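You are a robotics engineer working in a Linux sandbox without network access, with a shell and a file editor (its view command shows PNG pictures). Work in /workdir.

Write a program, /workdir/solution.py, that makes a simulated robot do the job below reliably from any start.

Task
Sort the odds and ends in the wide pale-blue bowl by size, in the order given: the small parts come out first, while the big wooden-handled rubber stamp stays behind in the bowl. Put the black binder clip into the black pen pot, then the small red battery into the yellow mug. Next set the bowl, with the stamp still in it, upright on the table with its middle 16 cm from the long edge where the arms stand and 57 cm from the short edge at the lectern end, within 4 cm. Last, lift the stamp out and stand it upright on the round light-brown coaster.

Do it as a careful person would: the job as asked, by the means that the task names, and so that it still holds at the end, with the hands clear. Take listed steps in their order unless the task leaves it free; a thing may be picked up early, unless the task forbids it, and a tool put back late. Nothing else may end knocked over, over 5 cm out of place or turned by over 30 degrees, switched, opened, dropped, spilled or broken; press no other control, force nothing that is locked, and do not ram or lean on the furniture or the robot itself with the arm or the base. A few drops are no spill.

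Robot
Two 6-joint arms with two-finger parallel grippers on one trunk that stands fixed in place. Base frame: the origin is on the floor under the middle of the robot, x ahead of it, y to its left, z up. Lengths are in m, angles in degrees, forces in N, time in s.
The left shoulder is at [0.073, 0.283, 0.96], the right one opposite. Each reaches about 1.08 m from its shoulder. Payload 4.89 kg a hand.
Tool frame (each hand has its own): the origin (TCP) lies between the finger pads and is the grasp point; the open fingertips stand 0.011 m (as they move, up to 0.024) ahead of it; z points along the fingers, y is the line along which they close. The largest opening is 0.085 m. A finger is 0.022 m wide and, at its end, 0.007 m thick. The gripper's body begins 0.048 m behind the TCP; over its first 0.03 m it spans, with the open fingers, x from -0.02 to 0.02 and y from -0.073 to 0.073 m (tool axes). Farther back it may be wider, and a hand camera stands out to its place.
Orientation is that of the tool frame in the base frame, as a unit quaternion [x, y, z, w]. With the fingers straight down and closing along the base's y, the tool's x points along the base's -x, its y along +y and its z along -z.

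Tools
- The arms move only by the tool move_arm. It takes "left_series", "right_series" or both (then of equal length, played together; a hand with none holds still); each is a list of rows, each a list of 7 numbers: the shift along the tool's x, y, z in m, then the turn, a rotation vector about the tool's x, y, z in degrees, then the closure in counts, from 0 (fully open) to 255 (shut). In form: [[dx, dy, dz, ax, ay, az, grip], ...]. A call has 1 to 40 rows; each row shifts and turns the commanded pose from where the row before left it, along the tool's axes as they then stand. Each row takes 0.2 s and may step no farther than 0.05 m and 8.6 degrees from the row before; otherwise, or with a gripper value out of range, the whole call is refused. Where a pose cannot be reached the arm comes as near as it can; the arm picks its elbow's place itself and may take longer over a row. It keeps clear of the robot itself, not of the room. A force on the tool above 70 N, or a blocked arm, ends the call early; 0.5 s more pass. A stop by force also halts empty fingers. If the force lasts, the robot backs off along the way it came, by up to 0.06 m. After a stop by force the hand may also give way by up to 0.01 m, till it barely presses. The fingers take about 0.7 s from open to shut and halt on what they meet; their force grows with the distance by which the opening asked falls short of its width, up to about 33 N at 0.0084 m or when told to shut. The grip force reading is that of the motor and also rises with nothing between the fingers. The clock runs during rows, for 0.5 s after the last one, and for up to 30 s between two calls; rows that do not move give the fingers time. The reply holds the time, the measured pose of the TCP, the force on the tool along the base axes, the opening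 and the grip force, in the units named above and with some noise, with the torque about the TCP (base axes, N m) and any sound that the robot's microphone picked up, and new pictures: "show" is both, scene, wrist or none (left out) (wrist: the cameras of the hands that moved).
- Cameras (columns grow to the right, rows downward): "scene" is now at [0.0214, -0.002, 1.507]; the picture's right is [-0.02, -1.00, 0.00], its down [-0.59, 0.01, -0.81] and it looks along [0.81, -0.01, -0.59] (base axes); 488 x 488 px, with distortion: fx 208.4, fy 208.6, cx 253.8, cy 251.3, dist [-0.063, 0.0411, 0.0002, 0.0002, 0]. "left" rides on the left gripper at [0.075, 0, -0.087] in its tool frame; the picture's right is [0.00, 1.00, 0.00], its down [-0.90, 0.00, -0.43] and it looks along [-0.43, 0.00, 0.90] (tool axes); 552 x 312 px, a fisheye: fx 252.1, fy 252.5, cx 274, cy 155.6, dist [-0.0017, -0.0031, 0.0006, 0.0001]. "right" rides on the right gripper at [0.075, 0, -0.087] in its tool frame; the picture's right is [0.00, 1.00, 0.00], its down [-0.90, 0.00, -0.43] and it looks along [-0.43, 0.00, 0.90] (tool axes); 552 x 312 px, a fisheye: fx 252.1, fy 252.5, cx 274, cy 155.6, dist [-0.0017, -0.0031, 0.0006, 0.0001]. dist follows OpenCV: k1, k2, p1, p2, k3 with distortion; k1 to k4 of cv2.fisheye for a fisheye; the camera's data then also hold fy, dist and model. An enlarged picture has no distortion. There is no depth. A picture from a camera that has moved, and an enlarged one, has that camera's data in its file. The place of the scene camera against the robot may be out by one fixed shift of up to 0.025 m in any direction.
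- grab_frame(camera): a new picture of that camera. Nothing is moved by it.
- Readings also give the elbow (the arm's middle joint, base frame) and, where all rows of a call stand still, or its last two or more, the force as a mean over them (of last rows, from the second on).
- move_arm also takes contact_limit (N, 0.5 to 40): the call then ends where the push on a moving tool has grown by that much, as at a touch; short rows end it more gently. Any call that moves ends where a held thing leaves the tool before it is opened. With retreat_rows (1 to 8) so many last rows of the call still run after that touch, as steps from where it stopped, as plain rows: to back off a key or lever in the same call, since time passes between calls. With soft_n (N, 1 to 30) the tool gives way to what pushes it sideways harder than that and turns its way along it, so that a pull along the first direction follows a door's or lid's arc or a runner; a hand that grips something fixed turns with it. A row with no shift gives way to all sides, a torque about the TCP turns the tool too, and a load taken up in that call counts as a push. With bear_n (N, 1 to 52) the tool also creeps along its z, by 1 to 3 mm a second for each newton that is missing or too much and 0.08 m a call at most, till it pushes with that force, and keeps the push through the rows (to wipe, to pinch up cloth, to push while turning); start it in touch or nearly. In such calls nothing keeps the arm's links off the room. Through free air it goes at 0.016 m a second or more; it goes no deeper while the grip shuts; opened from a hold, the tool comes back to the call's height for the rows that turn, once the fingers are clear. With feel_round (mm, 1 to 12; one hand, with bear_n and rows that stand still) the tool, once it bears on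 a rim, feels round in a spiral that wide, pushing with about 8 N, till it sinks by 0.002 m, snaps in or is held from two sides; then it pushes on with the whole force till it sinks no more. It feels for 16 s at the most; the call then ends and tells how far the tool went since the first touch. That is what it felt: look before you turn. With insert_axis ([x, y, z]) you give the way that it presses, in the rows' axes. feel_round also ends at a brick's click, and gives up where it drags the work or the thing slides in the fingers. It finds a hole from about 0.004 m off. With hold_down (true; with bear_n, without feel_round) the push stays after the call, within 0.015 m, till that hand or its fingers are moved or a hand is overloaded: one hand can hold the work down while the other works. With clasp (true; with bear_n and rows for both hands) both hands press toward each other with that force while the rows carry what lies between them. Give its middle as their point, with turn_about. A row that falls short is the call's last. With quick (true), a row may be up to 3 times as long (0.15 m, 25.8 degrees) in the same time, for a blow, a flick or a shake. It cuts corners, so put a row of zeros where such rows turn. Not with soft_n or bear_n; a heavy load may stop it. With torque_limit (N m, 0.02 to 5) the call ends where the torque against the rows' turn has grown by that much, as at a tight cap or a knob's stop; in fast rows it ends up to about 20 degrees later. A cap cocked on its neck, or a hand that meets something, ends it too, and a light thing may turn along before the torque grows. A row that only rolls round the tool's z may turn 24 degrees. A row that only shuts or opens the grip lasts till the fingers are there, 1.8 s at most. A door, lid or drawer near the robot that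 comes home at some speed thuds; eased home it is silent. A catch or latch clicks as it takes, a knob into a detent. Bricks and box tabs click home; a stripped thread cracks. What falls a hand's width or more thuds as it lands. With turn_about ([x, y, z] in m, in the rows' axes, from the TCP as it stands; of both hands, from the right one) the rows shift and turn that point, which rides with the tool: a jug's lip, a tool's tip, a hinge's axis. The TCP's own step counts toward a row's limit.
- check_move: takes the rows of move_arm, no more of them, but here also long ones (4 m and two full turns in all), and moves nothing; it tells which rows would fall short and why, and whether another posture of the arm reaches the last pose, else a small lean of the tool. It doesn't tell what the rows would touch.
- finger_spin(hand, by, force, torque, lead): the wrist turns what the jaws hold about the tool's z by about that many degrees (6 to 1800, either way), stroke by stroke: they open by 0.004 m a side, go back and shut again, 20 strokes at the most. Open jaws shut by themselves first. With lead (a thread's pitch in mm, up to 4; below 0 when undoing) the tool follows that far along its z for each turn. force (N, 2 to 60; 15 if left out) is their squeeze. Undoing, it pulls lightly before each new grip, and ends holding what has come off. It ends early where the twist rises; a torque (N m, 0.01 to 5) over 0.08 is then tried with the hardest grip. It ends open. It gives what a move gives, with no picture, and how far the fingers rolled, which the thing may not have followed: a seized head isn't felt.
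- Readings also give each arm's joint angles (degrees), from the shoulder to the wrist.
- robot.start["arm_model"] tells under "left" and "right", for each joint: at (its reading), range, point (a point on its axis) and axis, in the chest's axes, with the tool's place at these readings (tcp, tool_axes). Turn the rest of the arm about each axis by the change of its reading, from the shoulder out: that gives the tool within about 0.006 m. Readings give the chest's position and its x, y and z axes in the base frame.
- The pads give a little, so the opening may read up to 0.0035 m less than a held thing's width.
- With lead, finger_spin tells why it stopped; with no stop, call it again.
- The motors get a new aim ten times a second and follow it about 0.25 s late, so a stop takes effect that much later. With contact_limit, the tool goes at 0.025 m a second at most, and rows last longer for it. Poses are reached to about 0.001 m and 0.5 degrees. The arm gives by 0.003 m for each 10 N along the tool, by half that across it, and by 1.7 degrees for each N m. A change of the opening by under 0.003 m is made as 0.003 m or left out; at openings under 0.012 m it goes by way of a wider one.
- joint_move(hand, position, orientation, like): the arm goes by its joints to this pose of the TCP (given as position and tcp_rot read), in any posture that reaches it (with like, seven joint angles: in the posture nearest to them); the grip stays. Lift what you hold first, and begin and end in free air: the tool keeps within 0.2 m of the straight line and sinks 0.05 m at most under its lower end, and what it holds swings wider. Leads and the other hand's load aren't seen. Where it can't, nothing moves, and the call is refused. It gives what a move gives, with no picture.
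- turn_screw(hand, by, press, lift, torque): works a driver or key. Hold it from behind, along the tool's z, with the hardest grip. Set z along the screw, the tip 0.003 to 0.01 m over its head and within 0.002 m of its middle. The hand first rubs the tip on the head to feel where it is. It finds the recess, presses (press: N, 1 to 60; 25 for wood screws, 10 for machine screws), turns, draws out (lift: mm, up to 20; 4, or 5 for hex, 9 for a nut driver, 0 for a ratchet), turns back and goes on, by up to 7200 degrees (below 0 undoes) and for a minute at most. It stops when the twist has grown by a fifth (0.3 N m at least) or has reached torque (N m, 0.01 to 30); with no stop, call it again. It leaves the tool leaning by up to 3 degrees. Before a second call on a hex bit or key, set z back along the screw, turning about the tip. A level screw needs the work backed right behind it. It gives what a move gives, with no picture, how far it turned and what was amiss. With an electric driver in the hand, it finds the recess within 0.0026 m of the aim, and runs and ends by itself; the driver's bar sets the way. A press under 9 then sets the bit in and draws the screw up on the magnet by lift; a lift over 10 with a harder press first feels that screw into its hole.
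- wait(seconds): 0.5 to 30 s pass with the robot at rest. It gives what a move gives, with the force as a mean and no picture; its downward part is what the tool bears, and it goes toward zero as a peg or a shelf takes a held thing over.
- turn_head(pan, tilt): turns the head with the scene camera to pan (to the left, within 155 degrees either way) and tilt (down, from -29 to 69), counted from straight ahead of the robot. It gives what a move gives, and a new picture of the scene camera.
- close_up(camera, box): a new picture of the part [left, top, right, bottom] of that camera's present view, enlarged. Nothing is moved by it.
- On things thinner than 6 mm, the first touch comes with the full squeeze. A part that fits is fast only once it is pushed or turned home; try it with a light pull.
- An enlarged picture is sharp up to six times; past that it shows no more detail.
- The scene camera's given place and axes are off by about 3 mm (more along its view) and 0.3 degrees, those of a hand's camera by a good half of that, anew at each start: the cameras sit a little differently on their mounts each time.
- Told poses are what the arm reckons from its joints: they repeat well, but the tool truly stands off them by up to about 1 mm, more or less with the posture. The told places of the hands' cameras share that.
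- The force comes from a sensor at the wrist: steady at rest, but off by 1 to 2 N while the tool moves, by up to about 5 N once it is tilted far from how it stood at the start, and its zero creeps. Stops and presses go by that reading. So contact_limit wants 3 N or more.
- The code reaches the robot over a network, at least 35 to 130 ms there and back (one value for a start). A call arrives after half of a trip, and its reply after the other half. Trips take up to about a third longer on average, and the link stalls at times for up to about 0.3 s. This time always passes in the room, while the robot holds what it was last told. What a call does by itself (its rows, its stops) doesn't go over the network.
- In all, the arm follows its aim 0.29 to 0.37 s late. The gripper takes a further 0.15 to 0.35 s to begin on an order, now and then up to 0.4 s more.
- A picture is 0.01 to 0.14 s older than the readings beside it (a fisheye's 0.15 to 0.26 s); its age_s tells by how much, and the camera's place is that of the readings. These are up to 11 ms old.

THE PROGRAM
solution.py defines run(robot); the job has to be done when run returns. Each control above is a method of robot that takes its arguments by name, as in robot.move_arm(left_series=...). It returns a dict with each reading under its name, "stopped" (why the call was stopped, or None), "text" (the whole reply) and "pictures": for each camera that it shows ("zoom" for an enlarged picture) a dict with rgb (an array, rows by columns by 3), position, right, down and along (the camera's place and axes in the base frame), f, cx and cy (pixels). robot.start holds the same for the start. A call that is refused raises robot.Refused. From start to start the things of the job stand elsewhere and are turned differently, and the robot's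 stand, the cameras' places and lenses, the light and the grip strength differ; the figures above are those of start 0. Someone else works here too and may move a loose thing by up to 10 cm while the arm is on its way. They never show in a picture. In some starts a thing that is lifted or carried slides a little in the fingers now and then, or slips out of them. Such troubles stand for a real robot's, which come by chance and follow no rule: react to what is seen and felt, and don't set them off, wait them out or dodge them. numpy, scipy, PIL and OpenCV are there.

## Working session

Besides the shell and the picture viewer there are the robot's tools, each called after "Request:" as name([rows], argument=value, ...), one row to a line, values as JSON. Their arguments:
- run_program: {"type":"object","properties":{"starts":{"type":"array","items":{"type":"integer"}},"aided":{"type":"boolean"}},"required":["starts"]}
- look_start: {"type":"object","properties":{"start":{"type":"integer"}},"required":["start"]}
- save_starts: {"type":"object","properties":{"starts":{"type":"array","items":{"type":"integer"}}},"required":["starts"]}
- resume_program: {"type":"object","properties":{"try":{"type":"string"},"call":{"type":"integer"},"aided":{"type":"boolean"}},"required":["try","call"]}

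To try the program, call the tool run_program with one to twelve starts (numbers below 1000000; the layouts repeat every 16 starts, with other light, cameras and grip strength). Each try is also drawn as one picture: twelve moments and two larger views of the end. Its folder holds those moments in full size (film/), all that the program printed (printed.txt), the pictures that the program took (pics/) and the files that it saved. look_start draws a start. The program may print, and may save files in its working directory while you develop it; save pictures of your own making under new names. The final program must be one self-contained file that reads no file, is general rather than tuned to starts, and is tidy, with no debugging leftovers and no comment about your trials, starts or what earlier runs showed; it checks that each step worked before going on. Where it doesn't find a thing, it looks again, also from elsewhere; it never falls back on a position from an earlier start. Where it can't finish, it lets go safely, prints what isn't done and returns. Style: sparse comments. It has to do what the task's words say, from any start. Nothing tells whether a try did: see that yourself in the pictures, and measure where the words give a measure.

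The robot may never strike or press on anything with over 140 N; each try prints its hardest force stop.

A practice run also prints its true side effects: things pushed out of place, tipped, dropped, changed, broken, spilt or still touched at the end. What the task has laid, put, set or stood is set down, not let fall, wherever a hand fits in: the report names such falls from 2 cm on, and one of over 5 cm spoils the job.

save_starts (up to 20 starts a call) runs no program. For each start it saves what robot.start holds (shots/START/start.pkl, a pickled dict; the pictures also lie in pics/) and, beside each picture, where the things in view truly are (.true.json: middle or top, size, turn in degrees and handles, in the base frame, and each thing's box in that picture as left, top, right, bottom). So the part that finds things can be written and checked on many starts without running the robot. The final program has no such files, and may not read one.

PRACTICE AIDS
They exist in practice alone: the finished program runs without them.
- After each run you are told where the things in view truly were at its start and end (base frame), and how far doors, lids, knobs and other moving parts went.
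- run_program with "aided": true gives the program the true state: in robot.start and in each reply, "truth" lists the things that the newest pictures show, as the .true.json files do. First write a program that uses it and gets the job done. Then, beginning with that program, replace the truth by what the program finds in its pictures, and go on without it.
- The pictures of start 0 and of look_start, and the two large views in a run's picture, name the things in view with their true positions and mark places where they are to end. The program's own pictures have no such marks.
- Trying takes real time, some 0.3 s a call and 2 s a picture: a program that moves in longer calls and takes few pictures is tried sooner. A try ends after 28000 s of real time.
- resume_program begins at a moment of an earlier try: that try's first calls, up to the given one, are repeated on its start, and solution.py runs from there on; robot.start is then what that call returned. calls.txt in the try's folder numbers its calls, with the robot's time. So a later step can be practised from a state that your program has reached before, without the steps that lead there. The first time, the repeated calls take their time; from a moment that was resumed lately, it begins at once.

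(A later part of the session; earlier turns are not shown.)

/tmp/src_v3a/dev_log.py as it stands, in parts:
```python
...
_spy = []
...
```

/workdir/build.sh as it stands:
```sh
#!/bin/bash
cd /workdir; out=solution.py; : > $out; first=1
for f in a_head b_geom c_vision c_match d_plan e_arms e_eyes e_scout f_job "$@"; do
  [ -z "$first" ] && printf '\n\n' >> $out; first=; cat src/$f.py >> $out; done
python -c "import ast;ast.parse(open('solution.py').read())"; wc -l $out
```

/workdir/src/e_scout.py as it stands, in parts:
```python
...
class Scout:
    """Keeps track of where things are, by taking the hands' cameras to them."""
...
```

Request:
run_program(starts=[201,209,210,211,212,213,214,215], aided=true)

```text
start 201: the program ran to its end; ended at 300 s after 128 calls; force stops 0; side effects: none; picture: runs/045_start201/film.png
truly, at the start (base frame, m): binder clip middle [0.85, 0.038, 0.762], turned -1.0 degrees; pen pot middle [0.952, 0.395, 0.799], turned -69.0 degrees; rechargeable cell middle [0.841, -0.016, 0.761], turned 0.0 degrees; mug middle [0.745, -0.168, 0.797], turned 115.0 degrees; rinsing bowl middle [0.85, 0.0, 0.783], turned 0.0 degrees; meeting table top [0.94, -0.243, 0.75], turned 0.0 degrees; rubber stamp middle [0.881, -0.005, 0.792], turned 0.0 degrees; coaster middle [0.94, 0.157, 0.753], turned 8.0 degrees; water glass middle [0.71, 0.43, 0.81], turned 0.0 degrees; tall glass middle [0.93, -0.25, 0.825], turned 0.0 degrees
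truly, at the end (base frame, m): binder clip middle [0.945, 0.395, 0.762], turned 51.0 degrees; pen pot middle [0.952, 0.395, 0.799], turned -69.0 degrees; rechargeable cell middle [0.752, -0.183, 0.764], turned 28.0 degrees; mug middle [0.745, -0.168, 0.797], turned 115.0 degrees; rinsing bowl middle [0.738, 0.211, 0.783], turned 0.0 degrees; meeting table top [0.94, -0.243, 0.75], turned 0.0 degrees; rubber stamp middle [0.94, 0.156, 0.794], turned 1.0 degrees; coaster middle [0.94, 0.157, 0.753], turned 8.0 degrees; water glass middle [0.71, 0.43, 0.81], turned 0.0 degrees
truly, parts that move: phone stopwatch key slides from 0 (shut) to 1 (open) mm: -0 at the start, -0 to -0 on the way, -0 at the end; speech length dial turns from 0 (shut) to 180 (open) degrees: 0 at the start, 0 to 0 on the way, 0 at the end; start and stop key slides from 0 (shut) to 2 (open) mm: -0 at the start, -0 to -0 on the way, -0 at the end; reset key slides from 0 (shut) to 2 (open) mm: -0 at the start, -0 to -0 on the way, -0 at the end; timer power switch slides from 0 (shut) to 12 (open) mm: 0 at the start, 0 to 0 on the way, 0 at the end
All done.

start 209: the program ran to its end; ended at 338 s after 136 calls; force stops 0; side effects: none; picture: runs/045_start209/film.png
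truly, at the start (base frame, m): binder clip middle [0.85, 0.038, 0.762], turned -1.0 degrees; pen pot middle [0.936, 0.223, 0.799], turned -140.0 degrees; rechargeable cell middle [0.841, -0.016, 0.761], turned 0.0 degrees; mug middle [0.777, -0.301, 0.797], turned -142.0 degrees; rinsing bowl middle [0.85, 0.0, 0.783], turned 0.0 degrees; meeting table top [0.94, -0.243, 0.75], turned 0.0 degrees; rubber stamp middle [0.881, -0.005, 0.792], turned 0.0 degrees; coaster middle [1.032, 0.036, 0.753], turned 173.0 degrees; tall glass middle [0.93, -0.25, 0.825], turned 0.0 degrees; water glass middle [0.71, 0.43, 0.81], turned 0.0 degrees; orange-ringed microphone middle [0.9, -0.487, 0.772], turned 90.0 degrees
truly, at the end (base frame, m): binder clip middle [0.942, 0.228, 0.77], turned 72.0 degrees; pen pot middle [0.936, 0.223, 0.799], turned -140.0 degrees; mug middle [0.777, -0.301, 0.797], turned -142.0 degrees; rinsing bowl middle [0.739, 0.212, 0.783], turned 0.0 degrees; meeting table top [0.94, -0.243, 0.75], turned 0.0 degrees; rubber stamp middle [1.033, 0.037, 0.794], turned 81.0 degrees; coaster middle [1.032, 0.036, 0.753], turned 173.0 degrees; water glass middle [0.71, 0.43, 0.81], turned 0.0 degrees
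truly, parts that move: phone stopwatch key slides from 0 (shut) to 1 (open) mm: -0 at the start, -0 to -0 on the way, -0 at the end; speech length dial turns from 0 (shut) to 180 (open) degrees: 0 at the start, 0 to 0 on the way, 0 at the end; start and stop key slides from 0 (shut) to 2 (open) mm: -0 at the start, -0 to -0 on the way, -0 at the end; reset key slides from 0 (shut) to 2 (open) mm: -0 at the start, -0 to -0 on the way, -0 at the end; timer power switch slides from 0 (shut) to 12 (open) mm: 0 at the start, 0 to 0 on the way, 0 at the end
All done.

start 210: the program ran to its end; ended at 267 s after 113 calls; force stops 0; side effects: none; picture: runs/045_start210/film.png
truly, at the start (base frame, m): binder clip middle [0.8, 0.088, 0.762], turned -1.0 degrees; pen pot middle [0.968, 0.235, 0.799], turned -48.0 degrees; rechargeable cell middle [0.791, 0.034, 0.761], turned 0.0 degrees; mug middle [0.644, -0.323, 0.797], turned -44.0 degrees; rinsing bowl middle [0.8, 0.05, 0.783], turned 0.0 degrees; meeting table top [0.89, -0.192, 0.75], turned 0.0 degrees; rubber stamp middle [0.831, 0.045, 0.792], turned 0.0 degrees; coaster middle [0.97, 0.101, 0.753], turned 71.0 degrees; tall glass middle [0.88, -0.2, 0.825], turned 0.0 degrees; water glass middle [0.66, 0.48, 0.81], turned 0.0 degrees
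truly, at the end (base frame, m): pen pot middle [0.968, 0.236, 0.799], turned -49.0 degrees; mug middle [0.644, -0.324, 0.797], turned -44.0 degrees; rinsing bowl middle [0.696, 0.262, 0.783], turned -4.0 degrees; meeting table top [0.89, -0.192, 0.75], turned 0.0 degrees; rubber stamp middle [0.968, 0.103, 0.794], turned -56.0 degrees; coaster middle [0.97, 0.101, 0.753], turned 71.0 degrees; water glass middle [0.66, 0.48, 0.81], turned 0.0 degrees; agenda middle [0.66, 0.632, 0.75], its own corners [[0.562, 0.549, 0.751], [0.771, 0.567, 0.75], [0.758, 0.715, 0.75], [0.549, 0.697, 0.75]], 100% lying open
truly, parts that move: phone stopwatch key slides from 0 (shut) to 1 (open) mm: -0 at the start, -0 to -0 on the way, -0 at the end; speech length dial turns from 0 (shut) to 180 (open) degrees: 0 at the start, 0 to 0 on the way, 0 at the end; start and stop key slides from 0 (shut) to 2 (open) mm: -0 at the start, -0 to -0 on the way, -0 at the end; timer power switch slides from 0 (shut) to 12 (open) mm: 0 at the start, 0 to 0 on the way, 0 at the end; reset key slides from 0 (shut) to 2 (open) mm: -0 at the start, -0 to -0 on the way, -0 at the end
All done.

start 211: the program ran to its end; ended at 271 s after 116 calls; force stops 0; side effects: none; picture: runs/045_start211/film.png
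truly, at the start (base frame, m): binder clip middle [0.75, 0.138, 0.762], turned -1.0 degrees; pen pot middle [0.837, 0.418, 0.799], turned 93.0 degrees; rechargeable cell middle [0.741, 0.084, 0.761], turned 0.0 degrees; mug middle [0.669, -0.093, 0.797], turned -98.0 degrees; rinsing bowl middle [0.75, 0.1, 0.783], turned 0.0 degrees; meeting table top [0.84, -0.143, 0.75], turned 0.0 degrees; rubber stamp middle [0.781, 0.095, 0.792], turned 0.0 degrees; coaster middle [0.931, 0.188, 0.753], turned -173.0 degrees; tall glass middle [0.83, -0.15, 0.825], turned 0.0 degrees; water glass middle [0.61, 0.53, 0.81], turned 0.0 degrees
truly, at the end (base frame, m): binder clip middle [0.831, 0.423, 0.762], turned 31.0 degrees; pen pot middle [0.837, 0.418, 0.799], turned 93.0 degrees; rechargeable cell middle [0.665, -0.075, 0.764], turned -30.0 degrees; mug middle [0.669, -0.093, 0.797], turned -98.0 degrees; rinsing bowl middle [0.643, 0.311, 0.783], turned 2.0 degrees; meeting table top [0.84, -0.143, 0.75], turned 0.0 degrees; rubber stamp middle [0.931, 0.189, 0.794], turned -59.0 degrees; coaster middle [0.931, 0.188, 0.753], turned -173.0 degrees; water glass middle [0.61, 0.53, 0.81], turned 0.0 degrees; bell plunger middle [0.6, -0.75, 0.809], slid to -0.0 (shut 0.0, open 0.006); agenda middle [0.61, 0.682, 0.75], its own corners [[0.512, 0.599, 0.751], [0.721, 0.617, 0.75], [0.708, 0.765, 0.75], [0.499, 0.747, 0.75]], 100% lying open
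truly, parts that move: bell plunger slides from 0 (shut) to 6 (open) mm: -0 at the start, -0 to -0 on the way, -0 at the end; phone stopwatch key slides from 0 (shut) to 1 (open) mm: -0 at the start, -0 to -0 on the way, -0 at the end; speech length dial turns from 0 (shut) to 180 (open) degrees: 0 at the start, 0 to 0 on the way, 0 at the end; start and stop key slides from 0 (shut) to 2 (open) mm: -0 at the start, -0 to -0 on the way, -0 at the end; timer power switch slides from 0 (shut) to 12 (open) mm: 0 at the start, 0 to 0 on the way, 0 at the end; reset key slides from 0 (shut) to 2 (open) mm: -0 at the start, -0 to -0 on the way, -0 at the end
All done.

start 212: the program ran to its end; ended at 279 s after 115 calls; force stops 0; side effects: none; picture: runs/045_start212/film.png
truly, at the start (base frame, m): binder clip middle [0.8, 0.088, 0.762], turned -1.0 degrees; pen pot middle [0.857, 0.442, 0.799], turned -100.0 degrees; rechargeable cell middle [0.791, 0.034, 0.761], turned 0.0 degrees; mug middle [0.643, -0.114, 0.797], turned -145.0 degrees; rinsing bowl middle [0.8, 0.05, 0.783], turned 0.0 degrees; meeting table top [0.89, -0.192, 0.75], turned 0.0 degrees; rubber stamp middle [0.831, 0.045, 0.792], turned 0.0 degrees; coaster middle [0.99, 0.055, 0.753], turned 0.0 degrees; water glass middle [0.66, 0.48, 0.81], turned 0.0 degrees; agenda middle [0.66, 0.632, 0.75], its own corners [[0.562, 0.549, 0.751], [0.771, 0.567, 0.75], [0.758, 0.715, 0.75], [0.549, 0.697, 0.75]], 100% lying open; sugar sachet middle [0.815, 0.575, 0.752], turned -35.0 degrees; marker cap middle [0.704, 0.733, 0.76], turned -79.0 degrees
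truly, at the end (base frame, m): binder clip middle [0.852, 0.445, 0.762], turned 48.0 degrees; pen pot middle [0.857, 0.442, 0.799], turned -100.0 degrees; rechargeable cell middle [0.658, -0.111, 0.764], turned 29.0 degrees; mug middle [0.643, -0.114, 0.797], turned -145.0 degrees; rinsing bowl middle [0.694, 0.26, 0.783], turned -3.0 degrees; meeting table top [0.89, -0.192, 0.75], turned 0.0 degrees; rubber stamp middle [0.991, 0.055, 0.794], turned 0.0 degrees; coaster middle [0.99, 0.055, 0.753], turned 0.0 degrees; water glass middle [0.66, 0.48, 0.81], turned 0.0 degrees; agenda middle [0.66, 0.632, 0.75], its own corners [[0.562, 0.549, 0.751], [0.771, 0.567, 0.75], [0.758, 0.715, 0.75], [0.549, 0.697, 0.75]], 100% lying open
truly, parts that move: phone stopwatch key slides from 0 (shut) to 1 (open) mm: -0 at the start, -0 to -0 on the way, -0 at the end; speech length dial turns from 0 (shut) to 180 (open) degrees: 0 at the start, 0 to 0 on the way, 0 at the end; start and stop key slides from 0 (shut) to 2 (open) mm: -0 at the start, -0 to -0 on the way, -0 at the end; timer power switch slides from 0 (shut) to 12 (open) mm: 0 at the start, 0 to 0 on the way, 0 at the end; reset key slides from 0 (shut) to 2 (open) mm: -0 at the start, -0 to -0 on the way, -0 at the end
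All done.

start 213: the program ran to its end; ended at 273 s after 117 calls; force stops 0; side effects: none; picture: runs/045_start213/film.png
truly, at the start (base frame, m): binder clip middle [0.75, 0.138, 0.762], turned -1.0 degrees; pen pot middle [0.852, 0.378, 0.799], turned -176.0 degrees; rechargeable cell middle [0.741, 0.084, 0.761], turned 0.0 degrees; mug middle [0.535, -0.025, 0.797], turned 114.0 degrees; rinsing bowl middle [0.75, 0.1, 0.783], turned 0.0 degrees; meeting table top [0.84, -0.143, 0.75], turned 0.0 degrees; rubber stamp middle [0.781, 0.095, 0.792], turned 0.0 degrees; coaster middle [0.938, 0.244, 0.753], turned -81.0 degrees; water glass middle [0.61, 0.53, 0.81], turned 0.0 degrees; tall glass middle [0.83, -0.15, 0.825], turned 0.0 degrees
truly, at the end (base frame, m): binder clip middle [0.855, 0.387, 0.762], turned 20.0 degrees; pen pot middle [0.853, 0.379, 0.799], turned -176.0 degrees; rechargeable cell middle [0.536, -0.042, 0.764], turned -27.0 degrees; mug middle [0.535, -0.025, 0.797], turned 114.0 degrees; rinsing bowl middle [0.647, 0.31, 0.783], turned -4.0 degrees; meeting table top [0.84, -0.143, 0.75], turned 0.0 degrees; rubber stamp middle [0.937, 0.244, 0.794], turned 7.0 degrees; coaster middle [0.938, 0.244, 0.753], turned -81.0 degrees; water glass middle [0.61, 0.53, 0.81], turned 0.0 degrees; bell plunger middle [0.6, -0.75, 0.809], slid to -0.0 (shut 0.0, open 0.006); agenda middle [0.61, 0.682, 0.75], its own corners [[0.512, 0.599, 0.751], [0.721, 0.617, 0.75], [0.708, 0.765, 0.75], [0.499, 0.747, 0.75]], 100% lying open
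truly, parts that move: bell plunger slides from 0 (shut) to 6 (open) mm: -0 at the start, -0 to -0 on the way, -0 at the end; phone stopwatch key slides from 0 (shut) to 1 (open) mm: -0 at the start, -0 to -0 on the way, -0 at the end; speech length dial turns from 0 (shut) to 180 (open) degrees: 0 at the start, 0 to 0 on the way, 0 at the end; start and stop key slides from 0 (shut) to 2 (open) mm: -0 at the start, -0 to -0 on the way, -0 at the end; timer power switch slides from 0 (shut) to 12 (open) mm: 0 at the start, 0 to 0 on the way, 0 at the end; reset key slides from 0 (shut) to 2 (open) mm: -0 at the start, -0 to -0 on the way, -0 at the end; orange microphone switch slides from 0 (shut) to 10 (open) mm: -0 at the start, -0 to -0 on the way, -0 at the end
All done.

start 214: the program ran to its end; ended at 275 s after 117 calls; force stops 0; side effects: none; picture: runs/045_start214/film.png
truly, at the start (base frame, m): binder clip middle [0.85, 0.088, 0.762], turned -1.0 degrees; pen pot middle [0.92, 0.419, 0.799], turned 22.0 degrees; rechargeable cell middle [0.841, 0.034, 0.761], turned 0.0 degrees; mug middle [0.634, -0.315, 0.797], turned -11.0 degrees; rinsing bowl middle [0.85, 0.05, 0.783], turned 0.0 degrees; meeting table top [0.94, -0.192, 0.75], turned 0.0 degrees; rubber stamp middle [0.881, 0.045, 0.792], turned 0.0 degrees; coaster middle [1.021, 0.105, 0.753], turned -41.0 degrees; water glass middle [0.71, 0.48, 0.81], turned 0.0 degrees
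truly, at the end (base frame, m): binder clip middle [0.925, 0.426, 0.762], turned -50.0 degrees; pen pot middle [0.919, 0.42, 0.799], turned 22.0 degrees; rechargeable cell middle [0.619, -0.319, 0.764], turned -29.0 degrees; mug middle [0.633, -0.315, 0.797], turned -11.0 degrees; rinsing bowl middle [0.745, 0.261, 0.783], turned -4.0 degrees; meeting table top [0.94, -0.192, 0.75], turned 0.0 degrees; rubber stamp middle [1.021, 0.105, 0.794], turned 1.0 degrees; coaster middle [1.021, 0.105, 0.753], turned -41.0 degrees; water glass middle [0.71, 0.48, 0.81], turned 0.0 degrees
truly, parts that move: phone stopwatch key slides from 0 (shut) to 1 (open) mm: -0 at the start, -0 to -0 on the way, -0 at the end; speech length dial turns from 0 (shut) to 180 (open) degrees: 0 at the start, 0 to 0 on the way, 0 at the end; timer power switch slides from 0 (shut) to 12 (open) mm: 0 at the start, 0 to 0 on the way, 0 at the end; start and stop key slides from 0 (shut) to 2 (open) mm: -0 at the start, -0 to -0 on the way, -0 at the end; reset key slides from 0 (shut) to 2 (open) mm: -0 at the start, -0 to -0 on the way, -0 at the end
All done.

start 215: the program ran to its end; ended at 284 s after 119 calls; force stops 0; side effects: none; picture: runs/045_start215/film.png
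truly, at the start (base frame, m): binder clip middle [0.8, 0.138, 0.762], turned -1.0 degrees; pen pot middle [0.82, 0.5, 0.799], turned -177.0 degrees; rechargeable cell middle [0.791, 0.084, 0.761], turned 0.0 degrees; mug middle [0.646, -0.073, 0.797], turned 50.0 degrees; rinsing bowl middle [0.8, 0.1, 0.783], turned 0.0 degrees; meeting table top [0.89, -0.143, 0.75], turned 0.0 degrees; rubber stamp middle [0.831, 0.095, 0.792], turned 0.0 degrees; coaster middle [0.991, 0.202, 0.753], turned -88.0 degrees; tall glass middle [0.88, -0.15, 0.825], turned 0.0 degrees; water glass middle [0.66, 0.53, 0.81], turned 0.0 degrees
truly, at the end (base frame, m): binder clip middle [0.815, 0.507, 0.762], turned 28.0 degrees; pen pot middle [0.82, 0.5, 0.799], turned -177.0 degrees; mug middle [0.646, -0.073, 0.797], turned 50.0 degrees; rinsing bowl middle [0.688, 0.313, 0.783], turned 3.0 degrees; meeting table top [0.89, -0.143, 0.75], turned 0.0 degrees; rubber stamp middle [0.991, 0.202, 0.794], turned -31.0 degrees; coaster middle [0.991, 0.202, 0.753], turned -88.0 degrees; water glass middle [0.66, 0.53, 0.81], turned 0.0 degrees
truly, parts that move: bell plunger slides from 0 (shut) to 6 (open) mm: -0 at the start, -0 to -0 on the way, -0 at the end; phone stopwatch key slides from 0 (shut) to 1 (open) mm: -0 at the start, -0 to -0 on the way, -0 at the end; speech length dial turns from 0 (shut) to 180 (open) degrees: 0 at the start, 0 to 0 on the way, 0 at the end; reset key slides from 0 (shut) to 2 (open) mm: -0 at the start, -0 to -0 on the way, -0 at the end; start and stop key slides from 0 (shut) to 2 (open) mm: -0 at the start, -0 to -0 on the way, -0 at the end; timer power switch slides from 0 (shut) to 12 (open) mm: 0 at the start, 0 to 0 on the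 way, 0 at the end
All done.
```

```bash
cd /workdir && for s in 201 209 210 211 212 213 214 215; do echo "== $s"; awk '/FAULT shift/{print; f=1} f&&/unmoved left FALSE|unmoved right FALSE/{g=1;next} g&&/insert|set_down/{g=0;f=0} g{print}' runs/045_start$s/out.txt | grep -v "truth clip\|truth battery" | cut -c1-130; done
```

```text
== 201
   FAULT shift pot [49.7, 21.4, 0.0]
       26 pot ok  0.69 0.99 [0.951, 0.395, 0.75]  err [-0.9, 0.0]
 72.1 #27 unmoved left
   FAULT shift mug [41.7, 74.1, 0.0]
       50 mug ok  0.48 0.91 [0.751, -0.185, 0.75]  err [-1.9, -0.6]
131.7 #51 unmoved right
   FAULT shift coaster [-37.2, 30.6, 0.0]
       96 coaster ok  0.59 1.00 [0.938, 0.158, 0.75]  err [-2.4, 0.8]
232.6 #96 back_off 
   ~ truth stamp [0.903, 0.187, 0.856] -> [0.769, 0.207, 0.832] 0.0 1 call 97
== 209
   FAULT shift pot [27.5, 88.3, 0.0]
       28 pot ok  0.49 0.87 [0.936, 0.224, 0.75]  err [-0.0, 1.1]
 76.6 #29 unmoved left
   FAULT shift mug [-47.1, 16.8, 0.0]
       53 mug ok  0.59 0.74 [0.792, -0.291, 0.75]  err [0.5, -1.2]
145.5 #54 unmoved right
   FAULT shift coaster [-71.4, -34.4, 0.0]
       103 coaster ok  0.74 1.00 [1.032, 0.037, 0.75]  err [-0.2, 1.3]
257.7 #103 back_off 
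   ~ truth stamp [0.96, 0.0, 0.829] -> [0.768, 0.207, 0.833] 0.0 0 call 104
== 210
   FAULT shift pot [-47.9, -50.3, 0.0]
       26 pot ok  0.57 0.97 [0.967, 0.237, 0.75]  err [-0.5, 2.1]
 70.2 #27 unmoved left
   FAULT shift mug [44.3, -8.7, 0.0]
       51 mug ok  0.49 0.95 [0.63, -0.31, 0.75]  err [-0.3, 0.5]
136.1 #52 unmoved right
   FAULT shift coaster [-46.5, -16.1, 0.0]
       98 coaster ok  0.74 1.00 [0.968, 0.104, 0.75]  err [-1.6, 2.7]
   ~ truth stamp [0.924, 0.085, 0.828] -> [0.968, 0.103, 0.829] -60.0 0 call 99
238.1 #99 unmoved left
== 211
   FAULT shift pot [16.9, -51.9, 0.0]
       27 pot ok  0.71 1.00 [0.838, 0.417, 0.75]  err [1.3, -0.5]
 73.4 #28 unmoved left
   FAULT shift mug [26.7, 47.0, 0.0]
       50 mug ok  0.49 0.76 [0.674, -0.079, 0.75]  err [2.0, -3.9]
125.6 #51 unmoved left
   FAULT shift coaster [-27.6, -38.5, 0.0]
       100 coaster ok  0.76 1.00 [0.932, 0.187, 0.75]  err [0.5, -0.9]
   ~ truth stamp [0.904, 0.149, 0.822] -> [0.931, 0.189, 0.823] -59.0 0 call 101
241.6 #101 unmoved left
== 212
   FAULT shift pot [-28.7, 10.5, 0.0]
       29 pot ok  0.61 0.96 [0.857, 0.443, 0.75]  err [-0.1, 1.4]
 76.4 #30 unmoved left
   FAULT shift mug [26.2, 20.9, 0.0]
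       53 mug ok  0.60 0.77 [0.658, -0.105, 0.75]  err [-0.0, -1.2]
137.7 #54 unmoved right
   FAULT shift coaster [40.3, 20.6, 0.0]
       100 coaster ok  0.68 1.00 [0.991, 0.056, 0.75]  err [0.7, 0.7]
   ~ truth stamp [1.03, 0.076, 0.828] -> [0.992, 0.056, 0.829] 0.0 0 call 101
246.4 #101 unmoved left
== 213
   FAULT shift pot [48.0, -46.0, 0.0]
       28 pot ok  0.73 1.00 [0.853, 0.377, 0.75]  err [1.3, -1.0]
 74.2 #29 unmoved left
   FAULT shift mug [-13.9, 97.0, 0.0]
       52 mug ok  0.45 0.88 [0.543, -0.045, 0.75]  err [0.4, -3.4]
128.9 #53 unmoved left
   FAULT shift coaster [91.2, 26.7, 0.0]
       102 coaster ok  0.84 1.00 [0.938, 0.243, 0.75]  err [0.0, -1.1]
   ~ truth stamp [1.028, 0.269, 0.828] -> [0.936, 0.245, 0.828] 7.0 0 call 103
243.7 #103 unmoved left
== 214
   FAULT shift pot [53.7, -41.2, 0.0]
       26 pot NO  0.11 0.91 [1.023, 0.284, 0.75]  err [102.9, -135.0]
 64.0 #26 find_round left pot
       28 pot ok  0.68 1.00 [0.921, 0.421, 0.75]  err [1.3, 1.5]
       30 pot ok  0.66 1.00 [0.921, 0.42, 0.75]  err [0.5, 1.5]
 74.3 #31 unmoved left
   FAULT shift mug [-31.5, 17.9, 0.0]
       54 mug ok  0.65 0.67 [0.617, -0.311, 0.75]  err [1.0, 0.3]
137.8 #55 unmoved right
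   FAULT shift coaster [-44.2, -55.3, 0.0]
       102 coaster ok  0.75 1.00 [1.021, 0.106, 0.75]  err [-0.1, 1.5]
   ~ truth stamp [0.978, 0.051, 0.828] -> [1.021, 0.106, 0.828] 1.0 1 call 103
245.0 #103 unmoved left
== 215
   FAULT shift pot [-28.3, 17.2, 0.0]
       26 pot ok  0.58 0.95 [0.821, 0.499, 0.75]  err [0.9, -1.4]
 71.7 #27 unmoved left
   FAULT shift mug [-82.7, -14.2, 0.0]
       50 mug NO  0.49 0.50 [0.636, -0.089, 0.75]  err [2.4, -2.2]
124.0 #50 find_round left mug
       52 mug ok  0.25 0.71 [0.638, -0.088, 0.75]  err [3.9, -0.6]
       54 mug ok  0.43 0.98 [0.636, -0.088, 0.75]  err [2.3, -1.0]
133.3 #55 unmoved left
   FAULT shift coaster [8.3, -84.4, 0.0]
       104 coaster ok  0.70 1.00 [0.992, 0.2, 0.75]  err [0.6, -1.6]
   ~ truth stamp [0.999, 0.117, 0.828] -> [0.992, 0.202, 0.829] -31.0 1 call 105
251.5 #105 unmoved left
```

```bash
cd /workdir && sed -i "1s/.*/_DROPS = []; _SHIFTS = ['coaster']; _SALT = 7/" src/dev_fault.py; cat > src/dev_nohover.py <<'E'
_notice = Scout.notice
def _notice2(self, name, picture, middle, radius):
    return False if _spy[0].tag.startswith('deliver') else _notice(self, name, picture, middle, radius)
Scout.notice = _notice2
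E
./build.sh dev_log dev_fault dev_nohover
```

```text
1893 solution.py
```

Request:
run_program(starts=[216,217,218,219,220], aided=true)

```text
start 216: the program ran to its end; ended at 450 s after 172 calls; force stops 0; side effects: none; picture: runs/046_start216/film.png
truly, at the start (base frame, m): binder clip middle [0.85, 0.138, 0.762], turned -1.0 degrees; pen pot middle [0.933, 0.262, 0.799], turned 176.0 degrees; rechargeable cell middle [0.841, 0.084, 0.761], turned 0.0 degrees; mug middle [0.749, -0.347, 0.797], turned -110.0 degrees; rinsing bowl middle [0.85, 0.1, 0.783], turned 0.0 degrees; meeting table top [0.94, -0.143, 0.75], turned 0.0 degrees; rubber stamp middle [0.881, 0.095, 0.792], turned 0.0 degrees; coaster middle [1.04, 0.105, 0.753], turned 0.0 degrees
truly, at the end (base frame, m): binder clip middle [0.936, 0.267, 0.762], turned -6.0 degrees; pen pot middle [0.933, 0.262, 0.799], turned 176.0 degrees; rechargeable cell middle [0.759, -0.329, 0.764], turned -32.0 degrees; mug middle [0.749, -0.347, 0.797], turned -109.0 degrees; rinsing bowl middle [0.736, 0.314, 0.783], turned 5.0 degrees; meeting table top [0.94, -0.143, 0.75], turned 0.0 degrees; rubber stamp middle [1.039, 0.105, 0.794], turned 170.0 degrees; coaster middle [1.041, 0.105, 0.753], turned -1.0 degrees; water glass middle [0.71, 0.53, 0.81], turned 0.0 degrees
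truly, parts that move: phone stopwatch key slides from 0 (shut) to 1 (open) mm: -0 at the start, -0 to -0 on the way, -0 at the end; speech length dial turns from 0 (shut) to 180 (open) degrees: 0 at the start, 0 to 0 on the way, 0 at the end; start and stop key slides from 0 (shut) to 2 (open) mm: -0 at the start, -0 to -0 on the way, -0 at the end; reset key slides from 0 (shut) to 2 (open) mm: -0 at the start, -0 to -0 on the way, -0 at the end; bell plunger slides from 0 (shut) to 6 (open) mm: -0 at the start, -0 to -0 on the way, -0 at the end; timer power switch slides from 0 (shut) to 12 (open) mm: 0 at the start, 0 to 0 on the way, 0 at the end
All done.

start 217: the program ran to its end; ended at 306 s after 131 calls; force stops 0; side effects: none; picture: runs/046_start217/film.png
truly, at the start (base frame, m): binder clip middle [0.85, 0.038, 0.762], turned -1.0 degrees; pen pot middle [0.952, 0.395, 0.799], turned -69.0 degrees; rechargeable cell middle [0.841, -0.016, 0.761], turned 0.0 degrees; mug middle [0.745, -0.168, 0.797], turned 115.0 degrees; rinsing bowl middle [0.85, 0.0, 0.783], turned 0.0 degrees; meeting table top [0.94, -0.243, 0.75], turned 0.0 degrees; rubber stamp middle [0.881, -0.005, 0.792], turned 0.0 degrees; coaster middle [0.94, 0.157, 0.753], turned 8.0 degrees
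truly, at the end (base frame, m): binder clip middle [0.951, 0.402, 0.762], turned 36.0 degrees; pen pot middle [0.951, 0.395, 0.799], turned -70.0 degrees; mug middle [0.745, -0.168, 0.797], turned 115.0 degrees; rinsing bowl middle [0.738, 0.214, 0.783], turned 1.0 degrees; meeting table top [0.94, -0.243, 0.75], turned 0.0 degrees; rubber stamp middle [0.94, 0.157, 0.794], turned 1.0 degrees; coaster middle [0.94, 0.157, 0.753], turned 8.0 degrees; water glass middle [0.71, 0.43, 0.81], turned 0.0 degrees
truly, parts that move: phone stopwatch key slides from 0 (shut) to 1 (open) mm: -0 at the start, -0 to -0 on the way, -0 at the end; speech length dial turns from 0 (shut) to 180 (open) degrees: 0 at the start, 0 to 0 on the way, 0 at the end; start and stop key slides from 0 (shut) to 2 (open) mm: -0 at the start, -0 to -0 on the way, -0 at the end; timer power switch slides from 0 (shut) to 12 (open) mm: 0 at the start, 0 to 0 on the way, 0 at the end
All done.

start 218: the program ran to its end; ended at 267 s after 113 calls; force stops 0; side effects: none; picture: runs/046_start218/film.png
truly, at the start (base frame, m): binder clip middle [0.8, 0.088, 0.762], turned -1.0 degrees; pen pot middle [0.871, 0.413, 0.799], turned -19.0 degrees; rechargeable cell middle [0.791, 0.034, 0.761], turned 0.0 degrees; mug middle [0.654, -0.33, 0.797], turned 77.0 degrees; rinsing bowl middle [0.8, 0.05, 0.783], turned 0.0 degrees; meeting table top [0.89, -0.192, 0.75], turned 0.0 degrees; rubber stamp middle [0.831, 0.045, 0.792], turned 0.0 degrees; coaster middle [0.966, 0.086, 0.753], turned 0.0 degrees; water glass middle [0.66, 0.48, 0.81], turned 0.0 degrees; agenda middle [0.66, 0.632, 0.75], its own corners [[0.562, 0.549, 0.751], [0.771, 0.567, 0.75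], [0.758, 0.715, 0.75], [0.549, 0.697, 0.75]], 100% lying open; sugar sachet middle [0.815, 0.575, 0.752], turned -35.0 degrees
truly, at the end (base frame, m): binder clip middle [0.875, 0.417, 0.762], turned 15.0 degrees; pen pot middle [0.871, 0.413, 0.799], turned -19.0 degrees; rechargeable cell middle [0.646, -0.353, 0.764], turned -32.0 degrees; mug middle [0.654, -0.33, 0.797], turned 77.0 degrees; rinsing bowl middle [0.692, 0.261, 0.783], turned -3.0 degrees; meeting table top [0.89, -0.192, 0.75], turned 0.0 degrees; rubber stamp middle [0.964, 0.087, 0.794], turned -20.0 degrees; coaster middle [0.966, 0.086, 0.753], turned 0.0 degrees; water glass middle [0.66, 0.48, 0.81], turned 0.0 degrees; agenda middle [0.66, 0.632, 0.75], its own corners [[0.562, 0.549, 0.751], [0.771, 0.567, 0.75], [0.758, 0.715, 0.75], [0.549, 0.697, 0.75]], 100% lying open
truly, parts that move: phone stopwatch key slides from 0 (shut) to 1 (open) mm: -0 at the start, -0 to -0 on the way, -0 at the end; speech length dial turns from 0 (shut) to 180 (open) degrees: 0 at the start, 0 to 0 on the way, 0 at the end; start and stop key slides from 0 (shut) to 2 (open) mm: -0 at the start, -0 to -0 on the way, -0 at the end; timer power switch slides from 0 (shut) to 12 (open) mm: 0 at the start, 0 to 0 on the way, 0 at the end; reset key slides from 0 (shut) to 2 (open) mm: -0 at the start, -0 to -0 on the way, -0 at the end
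All done.

start 219: the program ran to its end; ended at 314 s after 125 calls; force stops 0; side effects: none; picture: runs/046_start219/film.png
truly, at the start (base frame, m): binder clip middle [0.8, 0.088, 0.762], turned -1.0 degrees; pen pot middle [0.864, 0.421, 0.799], turned -22.0 degrees; rechargeable cell middle [0.791, 0.034, 0.761], turned 0.0 degrees; mug middle [0.672, -0.12, 0.797], turned -11.0 degrees; rinsing bowl middle [0.8, 0.05, 0.783], turned 0.0 degrees; meeting table top [0.89, -0.192, 0.75], turned 0.0 degrees; rubber stamp middle [0.831, 0.045, 0.792], turned 0.0 degrees; coaster middle [0.987, 0.114, 0.753], turned 163.0 degrees; water glass middle [0.66, 0.48, 0.81], turned 0.0 degrees
truly, at the end (base frame, m): binder clip middle [0.86, 0.429, 0.762], turned 23.0 degrees; pen pot middle [0.864, 0.421, 0.799], turned -22.0 degrees; rechargeable cell middle [0.654, -0.116, 0.764], turned -149.0 degrees; mug middle [0.671, -0.12, 0.797], turned -11.0 degrees; rinsing bowl middle [0.696, 0.256, 0.783], turned -5.0 degrees; meeting table top [0.89, -0.192, 0.75], turned 0.0 degrees; rubber stamp middle [0.986, 0.113, 0.794], turned 39.0 degrees; coaster middle [0.987, 0.114, 0.753], turned 163.0 degrees; water glass middle [0.66, 0.48, 0.81], turned 0.0 degrees; agenda middle [0.66, 0.632, 0.75], its own corners [[0.562, 0.549, 0.751], [0.771, 0.567, 0.75], [0.758, 0.715, 0.75], [0.549, 0.697, 0.75]], 100% lying open
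truly, parts that move: phone stopwatch key slides from 0 (shut) to 1 (open) mm: -0 at the start, -0 to -0 on the way, -0 at the end; speech length dial turns from 0 (shut) to 180 (open) degrees: 0 at the start, 0 to 0 on the way, 0 at the end; timer power switch slides from 0 (shut) to 12 (open) mm: 0 at the start, 0 to 0 on the way, 0 at the end; reset key slides from 0 (shut) to 2 (open) mm: -0 at the start, -0 to -0 on the way, -0 at the end
All done.

start 220: the program ran to its end; ended at 274 s after 114 calls; force stops 0; side effects: none; picture: runs/046_start220/film.png
truly, at the start (base frame, m): binder clip middle [0.8, 0.088, 0.762], turned -1.0 degrees; pen pot middle [0.846, 0.479, 0.799], turned 35.0 degrees; rechargeable cell middle [0.791, 0.034, 0.761], turned 0.0 degrees; mug middle [0.743, -0.118, 0.797], turned 120.0 degrees; rinsing bowl middle [0.8, 0.05, 0.783], turned 0.0 degrees; meeting table top [0.89, -0.192, 0.75], turned 0.0 degrees; rubber stamp middle [0.831, 0.045, 0.792], turned 0.0 degrees; coaster middle [0.982, 0.14, 0.753], turned -126.0 degrees; water glass middle [0.66, 0.48, 0.81], turned 0.0 degrees; agenda middle [0.66, 0.632, 0.75], its own corners [[0.562, 0.549, 0.751], [0.771, 0.567, 0.75], [0.758, 0.715, 0.75], [0.549, 0.697, 0.75]], 100% lying open; sugar sachet middle [0.815, 0.575, 0.752], turned -35.0 degrees; marker cap middle [0.704, 0.733, 0.76], turned -79.0 degrees
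truly, at the end (base frame, m): binder clip middle [0.844, 0.486, 0.762], turned 31.0 degrees; pen pot middle [0.847, 0.479, 0.799], turned 35.0 degrees; rechargeable cell middle [0.742, -0.137, 0.764], turned 27.0 degrees; mug middle [0.743, -0.118, 0.797], turned 120.0 degrees; rinsing bowl middle [0.69, 0.267, 0.783], turned 2.0 degrees; meeting table top [0.89, -0.192, 0.75], turned 0.0 degrees; rubber stamp middle [0.98, 0.141, 0.794], turned -1.0 degrees; coaster middle [0.982, 0.14, 0.753], turned -126.0 degrees; water glass middle [0.66, 0.48, 0.81], turned 0.0 degrees; agenda middle [0.66, 0.632, 0.75], its own corners [[0.562, 0.549, 0.751], [0.771, 0.567, 0.75], [0.758, 0.715, 0.75], [0.549, 0.697, 0.75]], 100% lying open
truly, parts that move: phone stopwatch key slides from 0 (shut) to 1 (open) mm: -0 at the start, -0 to -0 on the way, -0 at the end; speech length dial turns from 0 (shut) to 180 (open) degrees: 0 at the start, 0 to 0 on the way, 0 at the end; start and stop key slides from 0 (shut) to 2 (open) mm: -0 at the start, -0 to -0 on the way, -0 at the end; timer power switch slides from 0 (shut) to 12 (open) mm: 0 at the start, 0 to 0 on the way, 0 at the end; reset key slides from 0 (shut) to 2 (open) mm: -0 at the start, -0 to -0 on the way, -0 at the end
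All done.
```

```bash
cd /workdir && for s in 216 217 218 219 220; do echo "== $s"; sed -n '/FAULT shift/,$p' runs/046_start$s/out.txt | grep -v "truth clip\|truth battery\|bowl ok" | cut -c1-130 | head -$([ $s = 216 ] && echo 90 || echo 22); done
```

```text
== 216
   FAULT shift coaster [-33.8, -24.3, 0.0]
    -> choose stamp coaster left score 6.9/10.5 at [0.763, 0.315, 0.816] z [0.34, -0.42, -0.84] w 0.030 cpu 0.9
209.7 #85 take stamp
220.4 #87 unmoved left
       88 stamp ok  0.49 0.65 [0.763, 0.314, 0.754] tilt 0 err [1.4, -0.1, 0.5]
    shut 0.0297
   ~ truth stamp [0.764, 0.315, 0.793] -> [0.764, 0.314, 0.884] 9.0 0 call 91
229.9 #91 deliver stamp
       92 stamp ok  0.48 0.63 [0.766, 0.313, 0.844] tilt 0 err [1.4, -1.2, -1.6]
    -> sag 0.0
   ~ truth stamp [0.764, 0.314, 0.884] -> [0.846, 0.22, 0.829] 9.0 0 call 93
   ~ truth stamp [0.846, 0.22, 0.829] -> [1.008, 0.081, 0.828] 20.0 0 call 94
237.0 #94 unmoved left
    -> unmoved left FALSE cpu 0.2
237.0 #96 find_round left coaster
   ~ truth stamp [1.008, 0.081, 0.828] -> [0.863, 0.079, 0.931] -9.0 3 call 97
       98 coaster ok  0.81 1.00 [1.039, 0.107, 0.75]  err [-0.9, 1.8]
   ~ truth stamp [0.863, 0.079, 0.931] -> [0.986, 0.148, 0.765] 115.0 90 call 99
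   ~ stopped 99 stopped in row 4 (left hand): the held thing left the tool; the commanded pose is now the measured one
   ~ 99 heard: thud
   !! find_round left coaster Lost 
   !! deliver stamp Lost 
242.5 #99 fell stamp
242.5 #99 back_off 
       103 stamp ok  0.62 0.68 [0.951, 0.133, 0.765] tilt 90 err [0.2, 1.5, 0.0]
249.6 #103 look_at left stamp
       107 stamp ok  0.49 0.83 [0.952, 0.133, 0.765] tilt 90 err [0.6, 1.3, 0.0]
256.3 #107 find_round left bowl
    -> choose stamp spare left score 5.7/0.4 at [0.946, 0.155, 0.785] z [0.22, 0.1, -0.97] w 0.017 cpu 1.3
261.7 #109 take stamp
301.5 #111 unmoved left
       112 stamp ok  0.56 0.85 [0.951, 0.132, 0.765] tilt 90 err [0.2, 0.5, 0.0]
   ~ truth stamp [0.986, 0.148, 0.765] -> [0.987, 0.148, 0.773] 115.0 76 call 114
    shut 0.0168
   ~ truth stamp [0.987, 0.148, 0.773] -> [0.987, 0.148, 0.812] 115.0 76 call 115
311.3 #115 deliver stamp
       116 stamp ok  0.23 0.90 [0.954, 0.132, 0.812] tilt 90 err [1.9, 0.3, -0.0]
    -> sag 0.0
   ~ truth stamp [0.987, 0.148, 0.812] -> [0.836, 0.077, 0.812] -29.0 76 call 117
317.1 #117 set_down 
   ~ truth stamp [0.836, 0.077, 0.812] -> [0.836, 0.077, 0.775] -30.0 76 call 118
   ~ stopped 118 stopped in row 4 (left hand): the force on the tool changed by as much as was asked; the commanded pose now li
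   ~ truth stamp [0.836, 0.077, 0.775] -> [0.836, 0.076, 0.765] -27.0 90 call 119
321.0 #119 back_off 
       123 stamp ok  0.62 0.65 [0.853, 0.111, 0.765] tilt 90 err [0.0, 1.1, 0.0]
329.6 #123 look_at left stamp
       127 stamp NO  0.48 0.77 [0.854, 0.111, 0.765] tilt 90 err [0.2, 1.0, 0.0]
       127 stamp ok  0.60 0.77 [0.854, 0.111, 0.764] tilt 88 err [0.0, 0.6, -0.1]
336.7 #127 find_round left bowl
    -> choose stamp spare left score 2.6/5.2 at [0.82, 0.046, 0.776] z [0.34, 0.65, -0.68] w 0.030 cpu 3.7
344.7 #129 take stamp
353.6 #131 unmoved left
       132 stamp ok  0.40 0.91 [0.853, 0.11, 0.764] tilt 88 err [-0.1, 0.2, -0.1]
    shut 0.0301
   ~ truth stamp [0.836, 0.076, 0.765] -> [0.835, 0.077, 0.804] -26.0 90 call 135
364.2 #135 deliver stamp
       136 stamp ok  0.38 0.91 [0.856, 0.119, 0.79] tilt 88 err [4.2, 7.3, -12.4]
    -> sag 12.1
   ~ truth stamp [0.835, 0.077, 0.804] -> [0.841, 0.096, 0.83] 129.0 2 call 137
370.8 #137 set_down 
   ~ truth stamp [0.841, 0.096, 0.83] -> [0.842, 0.095, 0.789] 129.0 2 call 138
   ~ stopped 138 stopped in row 5 (left hand): the force on the tool changed by as much as was asked; the commanded pose now li
375.0 #139 back_off 
       143 stamp ok  0.55 0.98 [0.841, 0.094, 0.75] tilt 0 err [1.3, 0.0, 0.5]
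382.4 #143 look_at left stamp
       147 stamp ok  0.38 0.92 [0.841, 0.095, 0.75] tilt 0 err [1.2, 0.6, 0.5]
389.0 #147 find_round left bowl
    -> choose stamp coaster left score 6.8/8.8 at [0.841, 0.094, 0.812] z [0.22, -0.5, -0.84] w 0.030 cpu 0.8
394.7 #149 take stamp
402.9 #151 unmoved left
       152 stamp ok  0.53 0.73 [0.841, 0.095, 0.75] tilt 0 err [0.8, 0.9, 0.5]
    shut 0.0297
   ~ truth stamp [0.841, 0.094, 0.789] -> [0.842, 0.094, 0.828] 129.0 0 call 155
412.1 #155 deliver stamp
       156 stamp ok  0.42 0.68 [0.844, 0.091, 0.787] tilt 0 err [1.8, -2.8, -2.6]
    -> sag 0.0
   ~ truth stamp [0.842, 0.094, 0.828] -> [1.039, 0.106, 0.828] 170.0 1 call 157
415.9 #157 unmoved left
415.9 #158 set_down 
   ~ truth stamp [1.039, 0.106, 0.828] -> [1.04, 0.105, 0.795] 170.0 0 call 159
   ~ stopped 159 stopped in row 4 (left hand): the force on the tool changed by as much as was asked; the commanded pose now li
419.9 #160 back_off 
423.6 #162 find_round left coaster
       164 coaster ok  0.86 0.98 [1.041, 0.106, 0.75]  err [-0.0, 0.9]
430.1 #164 look_at left stamp
       168 stamp ok  0.39 0.95 [1.04, 0.106, 0.756] tilt 0 err [1.1, 1.3, 0.5]
438.3 #168 find_round left bowl
end t 449.6 calls 172 cpu 93
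== 217
   FAULT shift coaster [-58.8, 18.9, 0.0]
    -> choose stamp coaster left score 7.0/11.0 at [0.767, 0.21, 0.816] z [0.0, 0.0, -1.0] w 0.030 cpu 0.5
209.4 #84 take stamp
217.8 #86 unmoved left
       87 stamp ok  0.45 0.83 [0.767, 0.21, 0.754] tilt 0 err [-1.3, 0.5, 0.5]
    shut 0.0296
   ~ truth stamp [0.768, 0.209, 0.793] -> [0.768, 0.209, 0.883] 2.0 0 call 90
226.8 #90 deliver stamp
       91 stamp ok  0.41 0.77 [0.766, 0.21, 0.846] tilt 0 err [-2.0, 1.0, 1.1]
    -> sag 0.0
   ~ truth stamp [0.768, 0.209, 0.883] -> [0.882, 0.176, 0.828] -1.0 0 call 92
230.5 #92 unmoved left
    -> unmoved left FALSE cpu 0.2
230.5 #94 find_round left coaster
   ~ truth stamp [0.882, 0.176, 0.828] -> [0.777, 0.036, 0.97] -23.0 1 call 95
       96 coaster ok  0.66 1.00 [0.939, 0.158, 0.75]  err [-1.2, 0.6]
   ~ truth stamp [0.777, 0.036, 0.97] -> [0.795, 0.161, 0.911] -83.0 1 call 97
       98 coaster ok  0.73 1.00 [0.939, 0.159, 0.75]  err [-1.3, 1.6]
238.0 #98 back_off 
   ~ truth stamp [0.795, 0.161, 0.911] -> [0.768, 0.209, 0.831] 2.0 0 call 99
242.0 #99 set_down 
   ~ truth stamp [0.768, 0.209, 0.831] -> [0.768, 0.209, 0.793] 1.0 0 call 100
== 218
   FAULT shift coaster [54.3, -10.8, 0.0]
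    -> choose stamp coaster left score 6.9/9.9 at [0.721, 0.255, 0.816] z [0.38, -0.39, -0.84] w 0.030 cpu 0.6
202.6 #83 take stamp
213.2 #85 unmoved left
       86 stamp ok  0.48 0.74 [0.721, 0.255, 0.754] tilt 0 err [-2.7, -0.7, 0.5]
    shut 0.0296
   ~ truth stamp [0.723, 0.254, 0.793] -> [0.723, 0.254, 0.883] 0.0 0 call 89
222.7 #89 deliver stamp
       90 stamp ok  0.47 0.68 [0.72, 0.255, 0.846] tilt 0 err [-2.8, 0.7, 1.4]
    -> sag 0.0
   ~ truth stamp [0.723, 0.254, 0.883] -> [0.818, 0.188, 0.829] 0.0 0 call 91
   ~ truth stamp [0.818, 0.188, 0.829] -> [1.019, 0.074, 0.828] 20.0 0 call 92
229.6 #92 unmoved left
    -> unmoved left FALSE cpu 0.2
229.6 #94 find_round left coaster
   ~ truth stamp [1.019, 0.074, 0.828] -> [0.875, 0.072, 0.927] -24.0 4 call 95
       96 coaster ok  0.71 1.00 [0.962, 0.087, 0.75]  err [-4.3, 1.0]
   ~ truth stamp [0.875, 0.072, 0.927] -> [0.818, 0.085, 0.928] -24.0 4 call 97
       98 coaster ok  0.77 1.00 [0.961, 0.087, 0.75]  err [-4.6, 0.9]
   ~ truth stamp [0.818, 0.085, 0.928] -> [0.964, 0.086, 0.827] -20.0 0 call 99
239.4 #99 unmoved left
239.4 #100 set_down 
== 219
   FAULT shift coaster [83.0, -35.2, 0.0]
    -> choose stamp coaster left score 2.9/0.2 at [0.724, 0.247, 0.816] z [-0.39, -0.65, -0.66] w 0.030 cpu 0.8
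241.5 #94 take stamp
254.3 #96 unmoved left
       97 stamp ok  0.26 0.82 [0.724, 0.248, 0.754] tilt 0 err [0.5, -1.5, 0.5]
    shut 0.0292
   ~ truth stamp [0.725, 0.248, 0.792] -> [0.725, 0.248, 0.883] -2.0 0 call 100
263.7 #100 deliver stamp
       101 stamp ok  0.44 0.63 [0.725, 0.246, 0.845] tilt 0 err [0.3, -1.8, 0.7]
    -> sag 0.0
   ~ truth stamp [0.725, 0.248, 0.883] -> [0.825, 0.194, 0.829] -2.0 0 call 102
   ~ truth stamp [0.825, 0.194, 0.829] -> [1.069, 0.077, 0.829] 99.0 0 call 103
271.8 #103 unmoved left
    -> unmoved left FALSE cpu 0.2
271.8 #105 find_round left coaster
   ~ truth stamp [1.069, 0.077, 0.829] -> [0.854, 0.012, 0.947] 87.0 2 call 106
       107 coaster ok  0.73 1.00 [0.986, 0.111, 0.75]  err [-0.6, -2.6]
   ~ truth stamp [0.854, 0.012, 0.947] -> [0.77, 0.05, 0.947] 86.0 2 call 108
       109 coaster ok  0.67 1.00 [0.986, 0.111, 0.75]  err [-0.9, -2.5]
   ~ truth stamp [0.77, 0.049, 0.947] -> [0.986, 0.113, 0.828] 39.0 0 call 110
282.6 #110 unmoved left
282.6 #111 set_down 
== 220
   FAULT shift coaster [23.5, 30.5, 0.0]
    -> choose stamp coaster left score 7.0/10.9 at [0.721, 0.265, 0.816] z [0.42, -0.07, -0.91] w 0.030 cpu 0.4
210.1 #84 take stamp
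218.4 #86 unmoved left
       87 stamp ok  0.39 0.88 [0.721, 0.265, 0.754] tilt 0 err [2.0, 1.1, 0.5]
    shut 0.0297
   ~ truth stamp [0.719, 0.265, 0.793] -> [0.719, 0.265, 0.885] 5.0 0 call 90
227.6 #90 deliver stamp
       91 stamp ok  0.38 0.83 [0.721, 0.265, 0.845] tilt 0 err [2.2, 0.2, -1.1]
    -> sag 0.0
   ~ truth stamp [0.719, 0.265, 0.885] -> [0.829, 0.225, 0.829] 5.0 1 call 92
   ~ truth stamp [0.829, 0.225, 0.829] -> [1.005, 0.172, 0.828] 0.0 0 call 93
234.3 #93 unmoved left
    -> unmoved left FALSE cpu 0.2
234.3 #95 find_round left coaster
   ~ truth stamp [1.005, 0.172, 0.828] -> [0.912, 0.095, 0.945] -33.0 8 call 96
       97 coaster ok  0.74 1.00 [0.982, 0.141, 0.75]  err [-0.1, 1.1]
   ~ truth stamp [0.912, 0.095, 0.945] -> [0.888, 0.064, 0.945] -32.0 9 call 98
       99 coaster ok  0.75 1.00 [0.981, 0.141, 0.75]  err [-0.5, 0.7]
   ~ truth stamp [0.888, 0.064, 0.945] -> [0.979, 0.142, 0.829] -1.0 0 call 100
243.5 #100 unmoved left
243.5 #101 set_down 
```

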